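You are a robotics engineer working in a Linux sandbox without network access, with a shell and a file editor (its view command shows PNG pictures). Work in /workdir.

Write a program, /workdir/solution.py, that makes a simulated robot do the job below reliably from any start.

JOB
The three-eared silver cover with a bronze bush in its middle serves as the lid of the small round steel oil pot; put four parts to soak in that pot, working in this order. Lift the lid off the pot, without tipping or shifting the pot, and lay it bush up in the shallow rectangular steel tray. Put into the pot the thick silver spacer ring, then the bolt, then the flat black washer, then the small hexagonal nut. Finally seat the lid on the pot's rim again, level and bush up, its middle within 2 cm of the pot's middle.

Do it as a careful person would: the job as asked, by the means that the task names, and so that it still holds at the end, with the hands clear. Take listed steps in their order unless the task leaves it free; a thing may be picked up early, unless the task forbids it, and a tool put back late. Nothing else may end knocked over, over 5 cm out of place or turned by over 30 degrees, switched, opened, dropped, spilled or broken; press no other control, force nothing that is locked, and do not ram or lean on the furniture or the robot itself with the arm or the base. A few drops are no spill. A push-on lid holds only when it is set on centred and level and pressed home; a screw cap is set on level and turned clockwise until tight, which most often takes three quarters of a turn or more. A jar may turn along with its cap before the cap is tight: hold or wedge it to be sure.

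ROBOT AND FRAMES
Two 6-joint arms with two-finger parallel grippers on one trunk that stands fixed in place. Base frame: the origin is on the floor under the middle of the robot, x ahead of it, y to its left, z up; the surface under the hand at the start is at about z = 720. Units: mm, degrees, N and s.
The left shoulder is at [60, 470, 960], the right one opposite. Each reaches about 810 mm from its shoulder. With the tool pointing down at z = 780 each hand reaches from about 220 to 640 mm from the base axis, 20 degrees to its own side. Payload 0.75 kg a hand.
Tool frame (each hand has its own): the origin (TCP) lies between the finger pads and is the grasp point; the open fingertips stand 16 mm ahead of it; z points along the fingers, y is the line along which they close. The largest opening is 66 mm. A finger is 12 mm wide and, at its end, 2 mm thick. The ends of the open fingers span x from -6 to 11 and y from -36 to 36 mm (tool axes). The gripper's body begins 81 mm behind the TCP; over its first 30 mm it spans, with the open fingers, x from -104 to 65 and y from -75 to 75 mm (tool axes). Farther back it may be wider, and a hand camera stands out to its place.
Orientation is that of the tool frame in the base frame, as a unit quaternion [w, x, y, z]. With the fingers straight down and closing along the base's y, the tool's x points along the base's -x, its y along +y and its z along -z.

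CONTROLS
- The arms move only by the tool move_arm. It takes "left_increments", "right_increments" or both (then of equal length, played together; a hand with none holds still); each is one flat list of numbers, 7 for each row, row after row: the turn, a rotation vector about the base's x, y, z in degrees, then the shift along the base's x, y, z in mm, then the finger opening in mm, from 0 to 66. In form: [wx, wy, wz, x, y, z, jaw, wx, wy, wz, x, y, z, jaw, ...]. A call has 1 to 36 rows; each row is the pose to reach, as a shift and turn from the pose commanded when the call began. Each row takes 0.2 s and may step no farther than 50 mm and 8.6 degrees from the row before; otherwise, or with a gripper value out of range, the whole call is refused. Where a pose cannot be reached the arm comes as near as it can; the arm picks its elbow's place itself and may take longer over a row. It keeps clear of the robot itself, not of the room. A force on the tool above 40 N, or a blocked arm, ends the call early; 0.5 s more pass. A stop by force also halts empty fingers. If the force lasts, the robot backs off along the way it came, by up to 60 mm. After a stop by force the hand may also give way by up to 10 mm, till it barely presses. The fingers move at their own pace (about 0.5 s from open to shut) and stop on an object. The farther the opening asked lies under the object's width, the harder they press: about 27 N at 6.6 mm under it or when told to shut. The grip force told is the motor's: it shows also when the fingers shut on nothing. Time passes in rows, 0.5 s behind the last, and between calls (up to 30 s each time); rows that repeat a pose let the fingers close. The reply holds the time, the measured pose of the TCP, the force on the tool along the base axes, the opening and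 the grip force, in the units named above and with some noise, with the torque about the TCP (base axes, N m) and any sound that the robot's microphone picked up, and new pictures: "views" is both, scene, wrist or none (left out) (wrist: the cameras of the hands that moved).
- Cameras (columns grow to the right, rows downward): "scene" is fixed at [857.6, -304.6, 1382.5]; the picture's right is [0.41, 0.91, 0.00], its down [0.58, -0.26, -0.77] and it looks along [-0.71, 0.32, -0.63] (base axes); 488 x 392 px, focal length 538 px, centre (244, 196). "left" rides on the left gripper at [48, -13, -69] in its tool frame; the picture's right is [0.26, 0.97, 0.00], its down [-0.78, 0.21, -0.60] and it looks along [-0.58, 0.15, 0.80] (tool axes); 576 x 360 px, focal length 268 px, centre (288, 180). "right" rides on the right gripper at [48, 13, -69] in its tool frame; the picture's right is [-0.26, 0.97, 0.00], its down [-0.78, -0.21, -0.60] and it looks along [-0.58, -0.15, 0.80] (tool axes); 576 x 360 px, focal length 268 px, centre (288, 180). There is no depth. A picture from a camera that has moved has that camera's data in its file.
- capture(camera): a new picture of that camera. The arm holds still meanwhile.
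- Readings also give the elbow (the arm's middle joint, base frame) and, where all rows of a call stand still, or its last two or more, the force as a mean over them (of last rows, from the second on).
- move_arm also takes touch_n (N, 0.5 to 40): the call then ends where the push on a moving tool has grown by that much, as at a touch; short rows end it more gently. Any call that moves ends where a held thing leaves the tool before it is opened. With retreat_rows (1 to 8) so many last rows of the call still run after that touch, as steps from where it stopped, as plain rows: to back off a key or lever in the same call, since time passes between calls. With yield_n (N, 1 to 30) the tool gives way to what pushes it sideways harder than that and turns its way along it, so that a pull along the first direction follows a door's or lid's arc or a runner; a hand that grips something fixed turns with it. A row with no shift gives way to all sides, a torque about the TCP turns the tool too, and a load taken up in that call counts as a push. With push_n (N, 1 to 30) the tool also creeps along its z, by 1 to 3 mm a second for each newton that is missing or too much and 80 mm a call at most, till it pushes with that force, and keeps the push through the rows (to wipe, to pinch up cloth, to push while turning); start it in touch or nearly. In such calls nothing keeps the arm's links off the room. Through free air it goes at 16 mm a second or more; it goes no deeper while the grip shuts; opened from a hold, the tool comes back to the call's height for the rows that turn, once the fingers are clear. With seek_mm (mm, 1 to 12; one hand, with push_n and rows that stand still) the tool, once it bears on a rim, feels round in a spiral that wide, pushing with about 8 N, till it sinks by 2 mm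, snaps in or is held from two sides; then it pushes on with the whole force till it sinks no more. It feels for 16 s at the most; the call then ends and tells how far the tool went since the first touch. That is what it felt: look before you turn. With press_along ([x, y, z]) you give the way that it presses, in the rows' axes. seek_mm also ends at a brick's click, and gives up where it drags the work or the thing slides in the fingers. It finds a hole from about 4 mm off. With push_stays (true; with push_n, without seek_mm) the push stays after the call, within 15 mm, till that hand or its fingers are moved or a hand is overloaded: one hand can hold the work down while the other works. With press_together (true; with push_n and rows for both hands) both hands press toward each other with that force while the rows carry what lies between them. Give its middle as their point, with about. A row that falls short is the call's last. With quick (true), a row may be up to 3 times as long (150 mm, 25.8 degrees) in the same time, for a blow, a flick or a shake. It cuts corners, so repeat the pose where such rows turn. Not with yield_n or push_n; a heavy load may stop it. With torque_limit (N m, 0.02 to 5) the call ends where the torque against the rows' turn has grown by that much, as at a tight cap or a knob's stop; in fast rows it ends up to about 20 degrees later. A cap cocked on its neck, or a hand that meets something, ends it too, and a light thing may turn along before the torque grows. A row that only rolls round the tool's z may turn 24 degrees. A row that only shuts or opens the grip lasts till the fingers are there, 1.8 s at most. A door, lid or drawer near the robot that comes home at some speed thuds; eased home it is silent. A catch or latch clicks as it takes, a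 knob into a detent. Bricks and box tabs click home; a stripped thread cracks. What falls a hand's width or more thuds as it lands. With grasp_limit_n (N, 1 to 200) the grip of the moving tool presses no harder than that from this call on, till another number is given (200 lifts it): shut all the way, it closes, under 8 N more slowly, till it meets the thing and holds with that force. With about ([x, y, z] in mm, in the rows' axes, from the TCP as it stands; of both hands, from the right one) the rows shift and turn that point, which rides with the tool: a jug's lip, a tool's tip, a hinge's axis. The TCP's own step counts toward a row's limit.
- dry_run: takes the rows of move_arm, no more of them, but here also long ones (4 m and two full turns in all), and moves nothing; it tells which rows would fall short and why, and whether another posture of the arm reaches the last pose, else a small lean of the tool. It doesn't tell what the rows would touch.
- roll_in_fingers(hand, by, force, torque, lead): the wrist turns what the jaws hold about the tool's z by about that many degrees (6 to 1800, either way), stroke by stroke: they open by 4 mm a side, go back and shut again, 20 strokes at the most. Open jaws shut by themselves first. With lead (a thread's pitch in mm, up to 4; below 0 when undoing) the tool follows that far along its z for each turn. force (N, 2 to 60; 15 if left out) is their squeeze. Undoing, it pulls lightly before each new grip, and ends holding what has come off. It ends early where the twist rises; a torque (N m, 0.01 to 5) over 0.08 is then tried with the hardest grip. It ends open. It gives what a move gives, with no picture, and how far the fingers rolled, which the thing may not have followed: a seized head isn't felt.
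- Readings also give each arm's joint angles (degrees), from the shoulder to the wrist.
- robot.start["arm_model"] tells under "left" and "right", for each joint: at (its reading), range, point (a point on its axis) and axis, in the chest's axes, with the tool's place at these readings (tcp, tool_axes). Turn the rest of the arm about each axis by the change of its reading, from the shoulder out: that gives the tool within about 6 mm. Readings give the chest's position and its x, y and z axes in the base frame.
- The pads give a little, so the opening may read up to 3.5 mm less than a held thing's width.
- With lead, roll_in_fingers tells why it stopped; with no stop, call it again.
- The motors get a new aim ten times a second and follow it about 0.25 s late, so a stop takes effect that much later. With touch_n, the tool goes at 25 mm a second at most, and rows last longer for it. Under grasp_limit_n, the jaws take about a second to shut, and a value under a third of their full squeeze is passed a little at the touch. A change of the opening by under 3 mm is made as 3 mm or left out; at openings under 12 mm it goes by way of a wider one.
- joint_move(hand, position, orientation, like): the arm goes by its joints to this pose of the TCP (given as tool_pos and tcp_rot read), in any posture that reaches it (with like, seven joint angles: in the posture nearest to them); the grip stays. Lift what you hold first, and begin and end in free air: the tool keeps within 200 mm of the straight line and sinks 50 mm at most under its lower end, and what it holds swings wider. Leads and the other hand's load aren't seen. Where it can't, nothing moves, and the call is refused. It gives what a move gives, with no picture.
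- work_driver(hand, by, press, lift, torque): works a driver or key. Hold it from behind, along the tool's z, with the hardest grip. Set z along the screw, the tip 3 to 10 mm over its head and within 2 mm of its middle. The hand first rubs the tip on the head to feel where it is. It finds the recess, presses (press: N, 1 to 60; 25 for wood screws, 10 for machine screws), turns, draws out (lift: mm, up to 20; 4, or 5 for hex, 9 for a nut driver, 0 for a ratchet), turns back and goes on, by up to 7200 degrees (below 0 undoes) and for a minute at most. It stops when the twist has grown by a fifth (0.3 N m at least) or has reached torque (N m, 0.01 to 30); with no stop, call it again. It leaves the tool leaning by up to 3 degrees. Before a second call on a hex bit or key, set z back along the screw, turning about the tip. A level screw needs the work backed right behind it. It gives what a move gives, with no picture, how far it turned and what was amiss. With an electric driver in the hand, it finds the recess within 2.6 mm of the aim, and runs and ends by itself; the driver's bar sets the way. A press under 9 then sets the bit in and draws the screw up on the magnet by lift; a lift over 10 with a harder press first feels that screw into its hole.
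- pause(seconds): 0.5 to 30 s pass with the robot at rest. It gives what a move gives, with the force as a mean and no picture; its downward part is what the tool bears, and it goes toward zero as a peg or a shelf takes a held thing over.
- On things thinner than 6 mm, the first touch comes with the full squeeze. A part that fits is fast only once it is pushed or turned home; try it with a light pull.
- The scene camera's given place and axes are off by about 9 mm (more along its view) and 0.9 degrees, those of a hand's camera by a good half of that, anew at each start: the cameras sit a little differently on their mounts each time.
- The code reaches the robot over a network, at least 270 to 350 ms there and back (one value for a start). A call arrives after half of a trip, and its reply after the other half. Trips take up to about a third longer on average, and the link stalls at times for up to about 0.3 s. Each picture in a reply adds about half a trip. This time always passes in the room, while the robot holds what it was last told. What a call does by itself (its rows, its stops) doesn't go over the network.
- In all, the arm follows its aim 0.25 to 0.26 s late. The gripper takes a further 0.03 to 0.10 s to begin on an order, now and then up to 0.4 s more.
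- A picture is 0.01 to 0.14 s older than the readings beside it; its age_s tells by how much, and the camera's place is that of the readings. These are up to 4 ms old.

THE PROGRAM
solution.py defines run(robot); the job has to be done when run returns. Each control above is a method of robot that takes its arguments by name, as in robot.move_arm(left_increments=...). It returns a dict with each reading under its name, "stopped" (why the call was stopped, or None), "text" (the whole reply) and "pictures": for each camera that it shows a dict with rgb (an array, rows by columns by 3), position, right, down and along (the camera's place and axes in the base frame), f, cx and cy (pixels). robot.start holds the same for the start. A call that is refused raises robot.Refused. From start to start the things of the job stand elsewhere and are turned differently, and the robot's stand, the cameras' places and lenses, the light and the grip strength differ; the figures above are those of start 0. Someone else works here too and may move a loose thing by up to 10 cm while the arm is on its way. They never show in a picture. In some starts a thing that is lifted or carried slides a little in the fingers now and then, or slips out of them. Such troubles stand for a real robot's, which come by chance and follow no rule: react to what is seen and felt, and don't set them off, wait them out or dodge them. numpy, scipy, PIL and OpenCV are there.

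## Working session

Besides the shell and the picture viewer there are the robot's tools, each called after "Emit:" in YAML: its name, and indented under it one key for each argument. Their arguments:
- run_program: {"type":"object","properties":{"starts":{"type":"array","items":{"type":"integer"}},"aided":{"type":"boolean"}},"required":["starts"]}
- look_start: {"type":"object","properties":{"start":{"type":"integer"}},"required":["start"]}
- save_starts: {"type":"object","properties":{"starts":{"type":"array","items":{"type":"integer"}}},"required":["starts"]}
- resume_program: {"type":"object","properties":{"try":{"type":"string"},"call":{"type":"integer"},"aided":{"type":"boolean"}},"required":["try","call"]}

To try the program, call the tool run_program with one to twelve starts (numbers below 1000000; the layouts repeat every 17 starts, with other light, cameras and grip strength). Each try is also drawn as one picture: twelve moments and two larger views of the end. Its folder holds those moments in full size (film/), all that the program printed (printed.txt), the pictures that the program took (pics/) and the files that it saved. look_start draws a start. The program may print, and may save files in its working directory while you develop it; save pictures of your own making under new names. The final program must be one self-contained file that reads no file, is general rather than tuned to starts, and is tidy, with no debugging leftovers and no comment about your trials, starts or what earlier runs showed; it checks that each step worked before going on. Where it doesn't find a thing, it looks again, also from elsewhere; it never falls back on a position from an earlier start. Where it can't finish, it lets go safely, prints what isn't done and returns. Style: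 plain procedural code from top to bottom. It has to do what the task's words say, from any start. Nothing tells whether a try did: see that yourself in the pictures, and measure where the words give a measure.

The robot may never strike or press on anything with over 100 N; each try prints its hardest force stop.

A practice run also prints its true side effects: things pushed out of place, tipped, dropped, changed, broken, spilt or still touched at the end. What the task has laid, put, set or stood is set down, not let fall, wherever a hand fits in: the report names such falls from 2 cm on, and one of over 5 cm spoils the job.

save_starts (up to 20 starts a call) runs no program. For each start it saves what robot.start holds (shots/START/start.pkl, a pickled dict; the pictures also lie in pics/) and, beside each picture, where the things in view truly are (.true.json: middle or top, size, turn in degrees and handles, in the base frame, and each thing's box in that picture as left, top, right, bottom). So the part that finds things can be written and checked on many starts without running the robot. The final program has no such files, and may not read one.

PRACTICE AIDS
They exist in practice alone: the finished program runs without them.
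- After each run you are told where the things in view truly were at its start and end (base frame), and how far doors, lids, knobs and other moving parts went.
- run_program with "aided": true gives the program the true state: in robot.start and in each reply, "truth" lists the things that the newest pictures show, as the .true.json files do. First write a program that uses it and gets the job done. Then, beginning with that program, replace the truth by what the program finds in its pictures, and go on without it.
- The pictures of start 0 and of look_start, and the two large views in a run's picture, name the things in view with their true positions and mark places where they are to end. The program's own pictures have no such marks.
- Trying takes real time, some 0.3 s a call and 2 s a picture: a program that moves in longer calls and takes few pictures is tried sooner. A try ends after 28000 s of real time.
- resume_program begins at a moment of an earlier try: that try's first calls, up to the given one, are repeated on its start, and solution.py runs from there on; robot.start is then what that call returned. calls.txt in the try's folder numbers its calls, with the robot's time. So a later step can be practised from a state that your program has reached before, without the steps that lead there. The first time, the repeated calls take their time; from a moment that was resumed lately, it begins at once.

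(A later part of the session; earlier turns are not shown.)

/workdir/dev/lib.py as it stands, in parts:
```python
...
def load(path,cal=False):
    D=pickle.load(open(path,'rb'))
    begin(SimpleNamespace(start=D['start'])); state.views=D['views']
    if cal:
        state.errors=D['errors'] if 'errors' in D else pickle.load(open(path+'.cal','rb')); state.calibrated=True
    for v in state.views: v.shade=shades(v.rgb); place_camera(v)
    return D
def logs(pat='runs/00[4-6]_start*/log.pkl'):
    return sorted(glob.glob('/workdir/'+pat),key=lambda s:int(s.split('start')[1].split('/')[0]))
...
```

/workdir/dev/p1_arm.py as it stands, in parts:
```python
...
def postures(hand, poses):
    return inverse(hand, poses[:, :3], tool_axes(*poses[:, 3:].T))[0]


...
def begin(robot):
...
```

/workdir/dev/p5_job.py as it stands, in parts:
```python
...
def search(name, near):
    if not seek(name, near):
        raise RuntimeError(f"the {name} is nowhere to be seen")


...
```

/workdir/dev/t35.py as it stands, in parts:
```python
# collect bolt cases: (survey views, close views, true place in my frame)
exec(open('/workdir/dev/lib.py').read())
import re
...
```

```bash
cd /workdir; python3 dev/audit.py 020 | cut -c1-140; sed -n '/allowed/,$p' runs/020_start67/trace.txt | cut -c1-160; sed -n 54,66p runs/020_start67/calls.txt | cut -c1-200
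```

```text
67    lid off 2 dz 0 tilt 0 | s r95 z728 fall - | b r277 z729 fall - | w r110 z721 fall - | n r204 z724 fall - | slips 0 t 176.3 
       56 145.5 STOP stopped in row 8 (left hand): the force on the tool passed its limit at 40 N (the readings are from after the stop); th
       58 149.8 STOP stopped in row 6 (left hand): the force on the tool passed its limit at 40 N (the readings are from after the stop); th
       60 153.9 STOP stopped in row 7 (left hand): the force on the tool passed its limit at 40 N (the readings are from after the stop); th
68    lid off 3 dz 0 tilt 0 | s r1 z732 fall 22 | b r4 z747 fall 2 | w r23 z735 fall 16 | n r29 z732 fall 25 | slips 0 t 548.0 
76    lid off 2 dz 0 tilt 0 | s r2 z732 fall 21 | b r16 z746 fall 4 | w r5 z746 fall 6 | n r9 z746 fall 0 | slips 0 t 574.5 
       83 212.7    MOVED steel spacer [352.0, -33.0, 728.0] yaw -32.0 tilt 0 from [315.0, -75.0, 728.0], hand 67 away
       84 215.0 close_in right spacer [319.1 -75.4 728.4  70.    6.    0. ] -> None 
       84 215.0 take right spacer [319.1 -75.4 727.9  70.    6.    0. ] -> False 
78    lid off 4 dz 0 tilt 0 | s r7 z732 fall 23 | b r2 z747 fall 10 | w r18 z741 fall 11 | n r17 z749 fall 5 | slips 1 t 564.5 
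      225 468.4    MOVED bearing end cover [424.0, 248.0, 734.0] yaw -93.0 tilt 0 from [425.0, 247.0, 748.0], hand 64 away
      225 468.4 STOP stopped in row 4 (left hand): the held thing left the tool; the commanded pose is now the measured one
80    lid off 4 dz 0 tilt 0 | s r2 z732 fall 18 | b r4 z747 fall 1 | w r25 z734 fall 17 | n r10 z748 fall 5 | slips 0 t 602.9 
81    lid off 3 dz 0 tilt 0 | s r9 z732 fall 24 | b r6 z746 fall 10 | w r14 z741 fall 6 | n r14 z746 fall 10 | slips 0 t 502.3 
83    lid off 2 dz 0 tilt 0 | s r1 z732 fall 24 | b r5 z747 fall 3 | w r9 z747 fall 4 | n r28 z732 fall 24 | slips 0 t 537.3 
103   lid off 3 dz 0 tilt 0 | s r1 z732 fall 21 | b r3 z743 fall 1 | w r27 z734 fall 18 | n r11 z748 fall 10 | slips 1 t 607.0 
      128 297.2    MOVED bolt [460.0, -207.0, 726.0] yaw -122.0 tilt 119 from [473.0, -225.0, 743.0], hand 92 away
      128 297.2 STOP stopped in row 7 (right hand): the held thing left the tool; the commanded pose is now the measured one
 45  96.9 allowed left [550.  -18.3 780.  -50.   33.    0. ] -> True 
 46  96.9 allowed left [625.1 230.  734.  -70.   33.    0. ] -> True 
 49 135.4 look left close_in view 20
 49 135.4 find lid [1] [550.  -18.3 770.5] 30 770.5 -> lid[550.  -18.5 770.5] y0 s0.83 
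 51 138.2 look left close_in view 21
 51 138.2 close_in left lid [550.  -18.3 782.5 -50.   33.    0. ] -> [550.1 -18.6 782.5 -50.   33.    0. ] 
 52 141.0 lower left [550.1 -18.6 782.5 -50.   33.    0. ] -> 1.5 miss [ 1.4 -0.8  1.5] w 66.1 F [-24.  24.   6.]
 54 143.6 set_jaw left 0 -> None miss [ 1.4 -1.1  1.6] w 53.2 F [-8.  8. -0.]
 55 143.6    truth bearing end cover [544.0, -19.0, 786.0] yaw -135.0 tilt 0 
 55 145.5 rise left 15 -> None miss [-1.9  1.6 -9.2] w 53.2 F [ -3.   3. -11.]
 55 145.5 take left lid [550.  -18.3 780.  -50.   33.    0. ] -> True 
 56 145.5    truth bearing end cover [546.0, -15.0, 817.0] yaw -136.0 tilt 0 
 56 145.5 STOP stopped in row 8 (left hand): the force on the tool passed its limit at 40 N (the readings are from after the stop); the commanded pose is now th
 57 147.7    truth bearing end cover [545.0, -14.0, 827.0] yaw -136.0 tilt 1 
 58 149.8    truth bearing end cover [546.0, -6.0, 823.0] yaw -136.0 tilt 1 
 58 149.8 STOP stopped in row 6 (left hand): the force on the tool passed its limit at 40 N (the readings are from after the stop); the commanded pose is now th
 59 151.8    truth bearing end cover [545.0, -5.0, 832.0] yaw -136.0 tilt 2 
 60 153.9    truth bearing end cover [545.0, 1.0, 828.0] yaw -137.0 tilt 2 
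 60 153.9 STOP stopped in row 7 (left hand): the force on the tool passed its limit at 40 N (the readings are from after the stop); the commanded pose is now th
 61 156.1    truth bearing end cover [543.0, 2.0, 835.0] yaw -137.0 tilt 3 
 62 158.1    truth bearing end cover [542.0, 2.0, 847.0] yaw -137.0 tilt 4 
 62 160.0 rise left 15 -> None miss [-0.9 -0.3 -2.8] w 53.2 F [  1.  -1. -10.]
 63 160.0    truth bearing end cover [547.0, -21.0, 820.0] yaw -135.0 tilt 0 
 63 162.2 carry left lid [551.6 -19.7 784.  -50.2  33.2  -0. ] -> True miss [ 0.4 -0.2  1.4] w 53.2 F [-10.  11.   1.]
 64 162.2    truth bearing end cover [547.0, -21.0, 789.0] yaw -135.0 tilt 1 
 64 164.9 lower left [551.6 -19.7 791.  -50.2  33.2  -0. ] -> 1.7 miss [ 0.2 -0.   1.7] w 53.2 F [ 6. -7.  4.]
 65 164.9    truth bearing end cover [544.0, -22.0, 785.0] yaw -136.0 tilt 1 
 65 166.3 lower left [551.6 -19.7 789.2 -50.2  33.2  -0. ] -> -0.3 miss [-2.2 -1.7 -0.3] w 53.2 F [-16.  14.   3.]
 66 166.3    truth bearing end cover [546.0, -20.0, 780.0] yaw -135.0 tilt 0 
 66 167.8 lower left [551.6 -19.7 785.5 -50.2  33.2  -0. ] -> -0.9 miss [ 0.2  0.9 -0.9] w 53.2 F [-25.  25.   2.]
 67 167.8    truth bearing end cover [547.0, -22.0, 780.0] yaw -135.0 tilt 0 
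 67 169.2 lower left [551.6 -19.7 781.9 -50.2  33.2  -0. ] -> 2.0 miss [ 0.9 -1.6  2. ] w 53.2 F [ 16. -17.   5.]
 68 170.8 lower left [551.6 -19.7 778.3 -50.2  33.2  -0. ] -> 5.7 miss [ 0.9 -1.6  5.7] w 53.2 F [-16.  15.   3.]
 68 170.8 feel_down left [551.6 -19.7 771.  -50.2  33.2  -0. ] -> True miss [ 0.9 -1.6  5.7] w 53.2 F [-16.  15.   3.]
 68 170.8 set_down left lid [551.6 -19.7 784.  -50.2  33.2  -0. ] -> True 
 70 173.5 set_jaw left 66 -> None miss [ 1.4 -2.5  8.8] w 66.1 F [-10.  10.  -1.]
 71 176.3 rise left 50 -> None miss [ 0.3 -1.9  3. ] w 66.1 F [ 0.  0. -8.]
 71 176.3 put_back -> [552.5 -21.3 720.5] 
54 143.6 s move_arm
55 145.5 s move_arm
56 147.7 s move_arm
57 149.8 s move_arm
58 151.8 s move_arm
59 153.9 s move_arm
60 156.1 s move_arm
61 158.1 s move_arm
62 160.0 s move_arm
63 162.2 s move_arm
64 164.9 s move_arm
65 166.3 s move_arm
66 167.8 s move_arm
```

```bash
cd /workdir && cat > dev/t36.py <<'E'
exec(open('/workdir/dev/lib.py').read())
import re,collections
V=lambda s:np.array(s.split(),float)
B=collections.defaultdict(list)
for p in logs('runs/0[12][035789]_start*/log.pkl'):
    if not os.path.exists(p.replace('log.pkl','trace.txt')) or '/010_' in p: continue
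    D=pickle.load(open(p,'rb')); begin(SimpleNamespace(start=D['start'])); s=p.split('start')[1].split('/')[0]
    R=[]
    for l in open(p.replace('log.pkl','trace.txt')):
        m=re.search(r' lower (\w+) \[(.*?)\] -> ([-\d.]+) .*F \[(.*?)\]',l)
        if m and float(m[3])<2.5:
            e=postures(m[1],V(m[2])[None])[0][2]; F=np.linalg.norm(V(m[4])); B[int(e//5*5)].append(F); R.append((e,F))
    if R and min(R)[0]<52:
        R=np.array(R); print(s,int(s)%17,'min elbow %.0f'%R[:,0].min(),'max F %.0f'%R[:,1].max(),'max F*sin %.0f'%(R[:,1]*np.sin(np.radians(R[:,0]))).max())
for k in sorted(B): print(k,len(B[k]),'F90 %.0f max %.0f'%(np.percentile(B[k],90),max(B[k])))
D=pickle.load(open('/workdir/runs/020_start67/log.pkl','rb')); begin(SimpleNamespace(start=D['start']))
for t in (33,36,39,42,45,48):
    print(t,[postures('left',np.array([[550,-18.5,z,-50,t,0.]]))[0][[2,4]].round().tolist() for z in (782,815,850)])
E
python3 dev/t36.py
```

```text
17 0 min elbow 46 max F 28 max F*sin 20
21 4 min elbow 44 max F 29 max F*sin 21
22 5 min elbow 51 max F 24 max F*sin 20
23 6 min elbow 48 max F 29 max F*sin 24
26 9 min elbow 50 max F 31 max F*sin 23
27 10 min elbow 46 max F 31 max F*sin 23
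28 11 min elbow 42 max F 31 max F*sin 21
29 12 min elbow 49 max F 25 max F*sin 19
30 13 min elbow 44 max F 33 max F*sin 23
38 4 min elbow 44 max F 32 max F*sin 22
47 13 min elbow 44 max F 31 max F*sin 23
48 14 min elbow 46 max F 33 max F*sin 26
50 16 min elbow 40 max F 38 max F*sin 27
51 0 min elbow 47 max F 37 max F*sin 27
52 1 min elbow 51 max F 27 max F*sin 23
54 3 min elbow 49 max F 32 max F*sin 27
56 5 min elbow 51 max F 26 max F*sin 20
57 6 min elbow 49 max F 29 max F*sin 24
60 9 min elbow 47 max F 27 max F*sin 21
61 10 min elbow 50 max F 29 max F*sin 22
62 11 min elbow 43 max F 29 max F*sin 22
63 12 min elbow 49 max F 29 max F*sin 23
64 13 min elbow 40 max F 35 max F*sin 23
67 16 min elbow 45 max F 35 max F*sin 25
68 0 min elbow 47 max F 30 max F*sin 24
69 1 min elbow 49 max F 29 max F*sin 24
76 8 min elbow 51 max F 26 max F*sin 26
78 10 min elbow 45 max F 32 max F*sin 23
80 12 min elbow 42 max F 34 max F*sin 23
81 13 min elbow 42 max F 34 max F*sin 24
86 1 min elbow 51 max F 31 max F*sin 24
103 1 min elbow 49 max F 29 max F*sin 24
35 3 F90 34 max 37
40 86 F90 32 max 35
45 166 F90 31 max 38
50 251 F90 27 max 33
55 375 F90 26 max 32
60 245 F90 21 max 27
65 106 F90 22 max 24
70 85 F90 19 max 23
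75 61 F90 19 max 22
80 39 F90 18 max 24
85 15 F90 18 max 24
90 19 F90 20 max 23
95 57 F90 17 max 26
100 42 F90 17 max 23
105 15 F90 19 max 20
110 36 F90 16 max 23
115 19 F90 20 max 21
120 56 F90 14 max 22
125 32 F90 21 max 26
130 23 F90 16 max 17
135 2 F90 12 max 13
33 [[46.0, 40.0], [45.0, 44.0], [43.0, 48.0]]
36 [[52.0, 34.0], [51.0, 37.0], [49.0, 42.0]]
39 [[56.0, 28.0], [56.0, 31.0], [55.0, 36.0]]
42 [[60.0, 22.0], [60.0, 26.0], [59.0, 30.0]]
45 [[64.0, 17.0], [64.0, 20.0], [63.0, 24.0]]
48 [[67.0, 12.0], [67.0, 15.0], [67.0, 19.0]]
```

```bash
cd /workdir && ls && wc -l dev/p*.py && cat dev/build.sh && cat dev/p1_arm.py
```

```text
dev
dev_bak1
dev_bak2
good_v1.py
good_v2.py
m.png
m_left.png
m_lid.png
m_right.png
m_scene0.png
m_scene1.png
pics
runs
shots
solution.py
start0
summ.py
trace.txt
  317 dev/p1_arm.py
  124 dev/p2_cal.py
  140 dev/p3_see.py
  187 dev/p4_plan.py
  367 dev/p5_job.py
    9 dev/pick.py
   19 dev/plat.py
 1163 total
cd /workdir; cat dev/p[0-9]_*.py > solution.py; [ "$1" = final ] || cat dev/hook.py >> solution.py; python3 -c "import ast;ast.parse(open('solution.py').read())"
from types import SimpleNamespace

import cv2
import numpy as np
from scipy.fft import fft2, ifft2, next_fast_len
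from scipy.spatial import cKDTree
from scipy.spatial.distance import cdist
from scipy.spatial.transform import Rotation

HANDS = ("left", "right")
JOINTS = [0, 1, 3, 4, 5, 6]     # the readings list a seventh joint that never moves
TIP = np.array([3.5, 0.0, 15.5])    # middle of the fingertips' ends, tool frame
OPEN = 66.0
BENCH = 720.0   # roughly; it is measured in the pictures
DOWN = np.diag([-1.0, 1, -1])
UP = np.array([0.0, 0, 1, 0, 0, 0])
# how far each soft joint stays behind its command: degrees, and degrees for each N m of the arm's weight
FRICTION = np.array([0.1, 0.5, 0.36, 0.12, 0.17, 0.13])
LOAD_FRICTION = np.array([0, 0.085, 0, 0, 0, 0])
SAG = np.array([0, 0.17, 0.1, 0, 0, 0])

state = SimpleNamespace()


# ---------------------------------------------------------------- kinematics

def turn(degrees):
    """Rotation matrices from rotation vectors in degrees."""
    return Rotation.from_rotvec(degrees, degrees=True).as_matrix()


def turn_between(start, end):
    return Rotation.from_matrix(end @ start.T).as_rotvec(degrees=True)


def heading(yaw):
    return np.array([np.cos(np.radians(yaw)), np.sin(np.radians(yaw)), 0])


def tool_axes(yaw, tilt=0.0, lean=0.0):
    """Fingers down, camera facing yaw; tilt swings the tips forward, lean to the left."""
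    angles = np.stack(np.broadcast_arrays(yaw, np.negative(tilt), lean), -1)
    return Rotation.from_euler("ZYX", angles, degrees=True).as_matrix() @ DOWN


def forward(hand, angles):
    """Fingertip place, tool axes, and each joint's point and axis, for one or many postures."""
    arm = state.arms[hand]
    angles = np.asarray(angles, float)
    rot = np.broadcast_to(np.eye(3), angles.shape[:-1] + (3, 3))
    shift = np.zeros(angles.shape[:-1] + (3,))
    points, axes = [], []
    for j in range(6):
        point = rot @ arm.points[j] + shift
        points.append(point)
        axes.append(rot @ arm.axes[j])
        rot = rot @ turn((angles[..., j, None] - arm.at[j]) * arm.axes[j])
        shift = point - rot @ arm.points[j]
    return rot @ arm.tip + shift, rot @ arm.tool, np.stack(points, -2), np.stack(axes, -2)


def inverse(hand, tips, axes):
    """Postures (elbow up, wrist unflipped) for many poses, and which of them were reached."""
    tips, axes = np.atleast_2d(tips), np.reshape(axes, (-1, 3, 3))
    arm = state.arms[hand]
    side = arm.axes[0][2]
    out = tips - 215 * axes[:, :, 2] - arm.points[1]
    toward = np.degrees(np.arctan2(out[:, 1], out[:, 0]))
    facing = np.degrees(np.arctan2(-axes[:, 0, 1], axes[:, 1, 1]))
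    angles = np.tile([0.0, 20, 90, 0, 70, 0], (len(tips), 1))
    angles[:, 0] = side * toward
    angles[:, 5] = side * wrap(toward - facing)
    for _ in range(20):
        at, rot, points, pivots = forward(hand, angles)
        twist = Rotation.from_matrix(axes @ rot.transpose(0, 2, 1)).as_rotvec()
        error = np.hstack([tips - at, 200 * twist])
        if np.abs(error).max() < 0.02:
            break
        jac = np.concatenate([np.cross(pivots, at[:, None] - points), 200 * pivots], 2)
        normal = jac @ jac.transpose(0, 2, 1) + 50 * np.eye(6)
        step = np.degrees(np.linalg.solve(normal, jac @ error[..., None])[..., 0])
        angles += step * np.minimum(1, 25 / np.abs(step).max(1, keepdims=True).clip(1e-9))
    return angles, np.abs(error).max(1) < 0.5


def wrap(degrees):
    return (degrees + 180) % 360 - 180


def strain(hand, poses):
    """How awkward each pose is for the arm; endless where it has no room left in a joint."""
    angles, reached = inverse(hand, poses[:, :3], tool_axes(*poses[:, 3:].T))
    low, high = [-170, -95, 41, -75, 14, -160], [170, 66, 165, 75, 118, 160]
    _, _, elbow, forearm, wrist, roll = angles.T
    cost = (np.maximum(56 - elbow, 0) / 8) ** 2 + (np.maximum(35 - wrist, 0) / 12) ** 2
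    cost += (forearm / 50) ** 2 + (roll / 90) ** 2
    return np.where(reached & np.all((angles > low) & (angles < high), 1), cost, np.inf)


def gravity_torque(points, axes, tip):
    """Rough torque of the arm's own weight about each joint (N m)."""
    ends = np.concatenate([points[..., 1:, :], tip[..., None, :]], -2)
    middles = (ends[..., :-1, :] + ends[..., 1:, :]) / 2
    weights = np.triu(np.tile([7.8, 3.4, 3.9, 1.2, 7.8], (6, 1)), -1)
    levers = (middles[..., None, :, :] - points[..., None, :]) / 1000
    return np.einsum("jk,...jki,...ji->...j", weights, np.cross(levers, [0, 0, -1]), axes)


def misread(errors, torque):
    """Degrees by which each joint truly stands beyond its reading."""
    return errors[:6] + torque * np.array([0, errors[6], errors[7], 0, 0, 0])


def correction(errors, points, axes, torque):
    """Turn and shift that carry a pose as it is read into the pose as it truly is."""
    offsets = misread(errors, torque)
    rot = np.broadcast_to(np.eye(3), points.shape[:-2] + (3, 3))
    shift = np.zeros(points.shape[:-2] + (3,))
    for j in range(5, -1, -1):
        step = turn(axes[..., j, :] * offsets[..., j, None])
        pivot = points[..., j, :]
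        shift = pivot + np.einsum("...ij,...j->...i", step, shift - pivot)
        rot = step @ rot
    return rot, shift


def correction_at(hand, angles):
    tip, _, points, axes = forward(hand, angles)
    return correction(state.errors[hand], points, axes, gravity_torque(points, axes, tip))


def read_pose(hand):
    """TCP and tool axes as the motors tell them."""
    w, x, y, z = state.reply[hand + "_tcp_rot"]
    return np.array(state.reply[hand + "_tool_pos"], float), Rotation.from_quat([x, y, z, w]).as_matrix()


def read_angles(hand):
    return np.array(state.reply[hand + "_joint angles"], float)[JOINTS]


def true_pose(hand):
    """Fingertip place and tool axes after calibration."""
    tcp, axes = read_pose(hand)
    rot, shift = correction_at(hand, read_angles(hand))
    return rot @ (tcp + axes @ TIP) + shift, rot @ axes


def pose_now(hand):
    """The true pose as fingertip x, y, z, then yaw, tilt, lean."""
    tip, axes = true_pose(hand)
    yaw, pitch, lean = Rotation.from_matrix(axes @ DOWN).as_euler("ZYX", degrees=True)
    aim = state.aim[hand][3]
    return np.r_[tip, aim + wrap(yaw - aim), -pitch, lean]


def postures(hand, poses):
    return inverse(hand, poses[:, :3], tool_axes(*poses[:, 3:].T))[0]


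def commands(hand, angles, ways=0.0):
    """The TCP poses to ask for so that the joints truly get to these angles, each moving its way (+1 or -1)."""
    tip, _, points, axes = forward(hand, angles)
    torque = gravity_torque(points, axes, tip)
    trailing = ways * (FRICTION + LOAD_FRICTION * abs(torque)) - SAG * torque
    tips, axes, _, _ = forward(hand, angles - misread(state.errors[hand], torque) + trailing)
    return list(zip(tips - axes @ TIP, axes))


# -------------------------------------------------------------------- motion

def begin(robot):
    start = robot.start
    state.robot, state.reply = robot, start
    chest, chest_axes = np.array(start["chest position"]), np.array(start["chest axes"])
    state.arms = {}
    for hand in HANDS:
        model = start["arm_model"][hand]
        axes = np.array(model["axis"])[JOINTS] @ chest_axes
        tool = Rotation.from_matrix((np.array(model["tool_axes"]) @ chest_axes).T).as_matrix()
        state.arms[hand] = SimpleNamespace(
            at=np.array(model["at"])[JOINTS], tool=tool,
            points=np.array(model["point"])[JOINTS] @ chest_axes + chest,
            axes=axes / np.linalg.norm(axes, axis=1, keepdims=True),
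            tip=np.array(model["tcp"]) @ chest_axes + chest + tool @ TIP)
    state.errors = {hand: np.zeros(14) for hand in HANDS}
    state.aim = {hand: np.r_[true_pose(hand)[0], 0, 0, 0] for hand in HANDS}
    state.command = {hand: resting_command(hand) for hand in HANDS}
    state.jaw = {hand: OPEN for hand in HANDS}
    state.views, state.calibrated = [], False


def resting_command(hand):
    """The command under which the arm stays where it is without pressing on anything."""
    return commands(hand, postures(hand, pose_now(hand)[None]))[0]


def rows_for(hand, way):
    tcp, rot = state.command[hand]
    return {hand + "_increments": [float(value) for place, frame in way
                                   for value in (*turn_between(rot, frame), *(place - tcp), state.jaw[hand])]}


def send(hand, way):
    """One call of move_arm; False if the arm was stopped or fell short."""
    state.reply = state.robot.move_arm(**rows_for(hand, way))
    whole = not state.reply["stopped"] and "as far as the arm can" not in state.reply["text"]
    state.command[hand] = way[-1] if whole else resting_command(hand)
    return whole


def within_reach(hand, pose, longest=588.0):
    """The pose, drawn toward the shoulder if the wrist would be too far from it."""
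    out = pose[:3] - 215 * tool_axes(*pose[3:])[:, 2] - state.arms[hand].points[1]
    spare = np.sqrt(max(longest ** 2 - out[2] ** 2, 1.0)) / np.hypot(*out[:2])
    return pose - np.r_[out[:2] * max(1 - spare, 0), 0, 0, 0, 0]


def way_to(hand, poses, step):
    """Commands, one for each row, that ease the hand from where it is through the given poses."""
    last = pose_now(hand)
    line = [last]
    for pose in poses:
        change = pose - last
        count = int(1.5 * max(np.linalg.norm(change[:3]) / step, np.linalg.norm(change[3:]) / 8)) + 2
        line += [within_reach(hand, last + change * np.sin(np.pi / 2 * (i + 1) / count) ** 2) for i in range(count)]
        last = pose
    angles = postures(hand, np.array(line))
    ways, standing = np.zeros_like(angles), angles[0]
    for i in range(1, len(angles)):
        moves = abs(angles[i] - standing) > 0.12
        ways[i] = np.where(moves, np.sign(angles[i] - standing), ways[i - 1])
        standing = np.where(moves, angles[i], standing)
    way, (tcp, rot) = [], state.command[hand]
    for place, frame in commands(hand, angles, ways)[1:]:
        twist = turn_between(rot, frame)
        count = int(max(np.linalg.norm(place - tcp) / 48, np.linalg.norm(twist) / 8.5)) + 1
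        way += [(tcp + (place - tcp) * i / count, turn(twist * i / count) @ rot) for i in range(1, count + 1)]
        tcp, rot = place, frame
    return way + [way[-1]]


def follow(hand, poses, step):
    """Go through poses (fingertip x, y, z, then yaw, tilt, lean); False if that was cut short."""
    way = way_to(hand, poses, step)
    state.aim[hand] = within_reach(hand, poses[-1])
    return all(send(hand, way[i:i + 30]) for i in range(0, len(way), 30))


def trim(hand):
    """After a move in free air, book most of the miss on the command, so that the next move makes up for it."""
    (tip, axes), aim, (tcp, rot) = true_pose(hand), state.aim[hand], state.command[hand]
    state.command[hand] = tcp + 0.7 * (tip - aim[:3]), turn(0.7 * turn_between(tool_axes(*aim[3:]), axes)) @ rot


def width(hand):
    return state.reply[hand + "_gripper_width"]


def move(hand, *poses, step=32.0):
    """A move through free air. It ends where a load slips out; after another stop it goes on more slowly."""
    goal = np.array(poses[-1], float)
    for attempt in range(3):
        if follow(hand, np.array(poses, float), step / (1 + attempt)):
            trim(hand)
            return
        if follow(hand, [within_reach(hand, pose_now(hand) + 20 * UP, 575)], 8):
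            trim(hand)
        if width(hand) < 3:
            return
        poses = [goal + max(state.aim[hand][2] - goal[2], 0) * UP, goal]
    raise RuntimeError(f"the {hand} arm is stopped on its way")


def lower(hand, pose):
    """Go slowly down to a pose. Returns how far above it the hand stays, as when something is in the way."""
    whole = follow(hand, [pose], 8)
    short = true_pose(hand)[0][2] - pose[2]
    if whole and short < 2:
        trim(hand)
    return short


def feel_down(hand, pose, give=4.5):
    """Lower in short steps to a pose, or until something holds the hand back by more than give. True if it does."""
    top = true_pose(hand)[0][2]
    for z in np.linspace(top, pose[2], max(int((top - pose[2]) / (give - 0.5)), 0) + 2)[1:]:
        if lower(hand, np.r_[pose[:2], z, pose[3:]]) > give:
            return True
    return False


def rise(hand, by):
    move(hand, pose_now(hand) + by * UP, step=10)


def set_jaw(hand, opening):
    """Let the arm come to rest where it is, then open or shut the fingers."""
    rest = resting_command(hand)
    send(hand, [rest])
    state.jaw[hand] = float(opening)
    send(hand, [rest] * 3)


def look(hand):
    """Take a picture with a hand's camera and keep it with the arm's posture."""
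    picture = state.robot.capture(camera=hand)["pictures"][hand]
    frame = np.array([picture["right"], picture["down"], picture["along"]], float).T
    view = SimpleNamespace(
        hand=hand, rgb=np.ascontiguousarray(picture["rgb"]), f=picture["f"],
        centre=np.array([picture["cx"], picture["cy"]]) - 0.5,
        read_place=np.array(picture["position"], float), read_axes=Rotation.from_matrix(frame).as_matrix(),
        angles=read_angles(hand), read_tool=read_pose(hand), width=width(hand))
    view.shade = shades(view.rgb)
    place_camera(view)
    state.views.append(view)
    return view
```

```bash
cd /workdir && cat dev/p4_plan.py
```

```text
# ------------------------------------------------------------------ planning

def grip(width, opening, height, radius, clear, period, tilt, lean, slant, along=(0,)):
    """Width across the fingers; their opening on the way down; their height over the thing's foot; its radius;
    the room to keep under it, in case it swivels in the fingers; the turn after which it grips alike;
    how many degrees of tilt, lean and slant it readily bears; and where along it it can be held."""
    return SimpleNamespace(width=width, opening=opening, height=height, radius=radius, clear=clear, period=period,
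                           tilt=tilt, lean=lean, slant=slant, along=along)


GRIPS = {
    "lid": grip(52, 66, 9.5, 50, 25, 0, 12, 2, 0.01),
    "spacer": grip(42, 60, 8, 21, 30, 0, 10, 4, 9),
    "bolt": grip(10, 22, 1.5, 31, 45, 180, 12, 7, 14, (-7, 0, 9)),
    "washer": grip(25, 40, 2, 12.5, 25, 0, 4, 1, 25),
    "nut": grip(16, 32, 1.5, 9.5, 22, 60, 10, 5, 25),
}
POT_INSIDE, POT_HEIGHT, FLOOR = 37.0, 50.0, 4.0
HEADROOM = 195.0    # empty fingers travel this high over the bench


def map_clutter(views):
    """Points where the views agree on an edge: the outlines of whatever else stands on the bench."""
    xs, ys = np.arange(228.0, 740, 2), np.arange(-500.0, 500, 2)
    found = []
    for z in state.bench + np.arange(0.0, 100, 4):
        total, own, count = 0, 0, 0
        for view in views:
            signed, _, seen = edges(view, xs, ys, z)
            total, own, count = total + signed, own + abs(signed) ** 2, count + seen.astype(int)
        agreement = (abs(total) ** 2 - own) / np.maximum(count * (count - 1), 20)
        i, j = np.nonzero(agreement > 0.5)
        found.append(np.c_[xs[i], ys[j], np.full(len(i), z), agreement[i, j]])
    found = np.vstack(found)
    points, wins = found[:, :3], 0
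    for view in views:      # of the points on one ray, only the one most agreed on is real
        column, row = pixels(view, points).round().astype(int).T
        inside = np.flatnonzero((column >= 0) & (column < view.open.shape[1]) & (row >= 0) & (row < len(view.open)))
        inside = inside[view.open[row[inside], column[inside]] > 0]
        best, votes = np.zeros(view.open.shape, np.float32), np.zeros(len(points))
        np.maximum.at(best, (row[inside], column[inside]), found[inside, 3])
        best = cv2.dilate(best, np.ones((3, 3)))
        votes[inside] = np.where(found[inside, 3] > best[row[inside], column[inside]] - 0.04, 1, -1)
        wins = wins + votes
    points = points[wins > 0]
    for name, thing in state.things.items():
        own_height = (points[:, 2] > state.bench + 3) & (points[:, 2] < thing.place[2] + KINDS[name].top + 9)
        points = points[from_outline(thing, points[:, 0] + 1j * points[:, 1]) > np.where(own_height, 12, 2)]
    points = points[np.unique(points // 4, axis=0, return_index=True)[1]]
    return points[cKDTree(points).query_ball_point(points, 10, return_length=True) > 4]


def from_outline(thing, points):
    """How far points (x + iy) lie outside a thing, seen from above."""
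    return KINDS[thing.name].outline((points - complex(*thing.place[:2])) * np.exp(-1j * np.radians(thing.yaw)))


def circle(middle, radius, count=24):
    angles = np.linspace(0, 2 * np.pi, count, endpoint=False)
    return middle + radius * np.c_[np.cos(angles), np.sin(angles), np.zeros(count)]


def obstacles(near, besides):
    """Top points of the clutter and of the job's things round a place."""
    ticks = np.arange(-150.0, 150, 3)
    grid = (near[0] + ticks[:, None] + 1j * (near[1] + ticks)).ravel()
    points = [state.clutter[np.hypot(*(state.clutter - near)[:, :2].T) < 150]]
    for name, thing in state.things.items():
        if name not in besides:
            edge = grid[abs(from_outline(thing, grid) + 1) < 1.5]
            points.append(np.c_[edge.real, edge.imag, np.full(len(edge), thing.place[2] + KINDS[name].top)])
    return np.vstack(points)


def gaps(points, poses, opening):
    """For each pose, the distances from the gripper to the points; below zero where it is in their way."""
    local = np.einsum("npi,nij->npj", points - poses[:, None, :3], tool_axes(*poses[:, 3:].T))
    x, y, back = local[..., 0], abs(local[..., 1]), -local[..., 2]
    fingers = np.max([-back, (-4.5 - 0.44 * back - x) / 1.09, (x - 4.5 - 0.25 * back) / 1.03,
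                      (y - opening / 2 - 1 - np.minimum(0.53 * back, 29)) / 1.13], 0)
    body = np.max([82 - back, -112 - x, x - 64, y - 78], 0)
    return np.minimum(fingers, body)


def room(points, poses, opening):
    """The gap to the nearest few points, so that a single false point counts little."""
    far = np.full((len(poses), 4), 99.0)
    return np.sort(np.hstack([gaps(points, poses, opening), far]), 1)[:, :4].mean(1)


def crowding(points, poses, opening):
    """The cost of coming near the points, the bench's edge or the robot's stand, or of reaching over tall things."""
    height = points[:, 2] - state.bench
    flat, standing, tall = points[height < 7], points[height >= 7], points[height > 28]
    feet = (standing - [0, 0, state.bench]) * [1, 1, 0.4] + [0, 0, state.bench]
    stand = np.array([[186, y, z] for y in np.arange(-520, 520, 25) for z in (780, 805, 830)], float)
    return ((np.maximum(10 - room(np.vstack([standing, feet]), poses, opening), 0) / 2.5) ** 2
            + np.clip(5 - room(flat, poses, opening), 0, 5) / 3
            + np.maximum(-room(tall * [1, 1, 0] + [0, 0, state.bench + 160], poses, opening), 0) / 80
            + (np.maximum(-gaps(stand, poses, opening).min(1), 0) / 4) ** 2)


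def backed(pose, by):
    """Poses drawn back along their fingers."""
    pose = np.array(pose, float)
    pose[..., :3] -= by * tool_axes(*pose[..., 3:].T)[..., 2]
    return pose


def bearing(hand, place):
    """The direction of a place from the hand's shoulder."""
    return np.degrees(np.arctan2(*(place - state.arms[hand].points[1])[1::-1]))


def stances(hand, tips, yaws, tilts, leans, highest):
    """The poses with the fingertips at these places that the arm can hold there and above, and their costs."""
    ahead = bearing(hand, tips[0])
    poses = np.array([[*tip, ahead + wrap(yaw - ahead), tilt, lean]
                      for tip in tips for yaw in yaws for tilt in tilts for lean in leans])
    above = poses.copy()
    above[:, 2] = highest
    cost = np.maximum(strain(hand, poses), strain(hand, above))
    return poses[np.isfinite(cost)], cost[np.isfinite(cost)]


def plans(thing, goal, hands):
    """Ways to take a thing and to set it down with its foot at goal, best first: hand and the two poses."""
    model, found = GRIPS[thing.name], []
    every_yaw, tilts = np.arange(0.0, 360, 10), np.arange(-12.0, 43, 3)
    yaws = thing.yaw + np.arange(0, 360, model.period) if model.period else every_yaw
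    leans = np.arange(-24.0, 25, 6) if model.period else [0.0]
    tips = thing.place + [0, 0, model.height] + np.outer(model.along, heading(thing.yaw))
    carry = state.bench + POT_HEIGHT + model.clear + model.height
    for hand in hands:
        takes, take_cost = stances(hand, tips, yaws, tilts, leans, thing.place[2] + 45)
        puts, put_cost = stances(hand, [goal + [0, 0, model.height]], every_yaw, tilts, leans, carry)
        if not len(takes) or not len(puts):
            continue
        take_cost += (takes[:, 4] / model.tilt) ** 2 + (takes[:, 5] / model.lean) ** 2
        take_cost += ((takes[:, :2] - thing.place[:2]) ** 2).sum(1) / 100
        besides = ["lid", "pot"] if thing.name == "lid" else [thing.name]
        take_cost += crowding(obstacles(thing.place, besides), takes, model.opening)
        put_cost += (puts[:, 4] / 12) ** 2 + (puts[:, 5] / 8) ** 2
        put_cost += crowding(obstacles(goal, [thing.name, "pot"]), puts, model.width + 8)
        slant = cdist(takes[:, 4:], puts[:, 4:]) / model.slant
        swing = cdist(takes[:, 3:4], puts[:, 3:4]) / (25 if thing.name == "lid" else 120)
        cost = take_cost[:, None] + put_cost + slant ** 2 + swing ** 2
        found += [(row.min(), hand, take, puts[row.argmin()]) for take, row in zip(takes, cost) if row.min() < 1000]
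    return [plan[1:] for plan in sorted(found, key=lambda plan: plan[0])]


def allowed(hand, pose):
    """Whether the robot's own check lets the hand come down to a pose."""
    line = np.array([within_reach(hand, backed(pose, 150), 570), backed(pose, 40), pose])
    return "would fall short" not in state.robot.dry_run(**rows_for(hand, commands(hand, postures(hand, line))))["text"]


def seat_in_pot(held, pose):
    """The pose moved to where the fingers get deepest into the pot, with room for them and for the held part."""
    model, pot = GRIPS[held.name], state.things["pot"].place
    middle = (pot - held.ahead * heading(pose[3]))[:2]
    rim = circle(pot + [0, 0, POT_HEIGHT], POT_INSIDE, 72)
    shifts = np.mgrid[-9:10, -9:10].reshape(2, -1).T
    shifts = shifts[np.hypot(*shifts.T) <= np.clip(POT_INSIDE - model.radius - 8, 0, 9)]
    for z in np.arange(pot[2] + FLOOR + held.hang, pot[2] + POT_HEIGHT):
        poses = np.array([[*(middle + shift), z, *pose[3:]] for shift in shifts])
        gap = gaps(rim, poses, model.width + 3).min(1)
        if gap.max() > 2:
            break
    return poses[np.argmax(np.minimum(gap, 7) - 0.05 * np.hypot(*shifts.T))]


def viewpoints(hand, target, count):
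    """Easy poses, well apart, from which the hand's camera sees a place in front of its fingers."""
    poses = np.array([[0, 0, 0, bearing(hand, target) + yaw, tilt, lean] for yaw in range(-60, 61, 20)
                      for tilt in range(-20, 41, 10) for lean in range(-20, 21, 10)], float)
    axes = tool_axes(*poses[:, 3:].T)
    beside = target + 25 * axes[:, :, 0]
    poses[:, :3] = beside + axes[:, :, 2] * (state.bench + HEADROOM - beside[:, 2:]) / axes[:, 2:, 2]
    cost = strain(hand, poses) + (poses[:, 4] / 25) ** 2 + (poses[:, 5] / 25) ** 2 + 99 * (poses[:, 0] < 220)
    chosen = []
    while len(chosen) < count and cost.min() < 99:
        chosen.append(poses[cost.argmin()])
        cost = cost + np.maximum(110 - np.linalg.norm(poses[:, :3] - chosen[-1][:3], axis=1), 0) / 15
    return chosen
```

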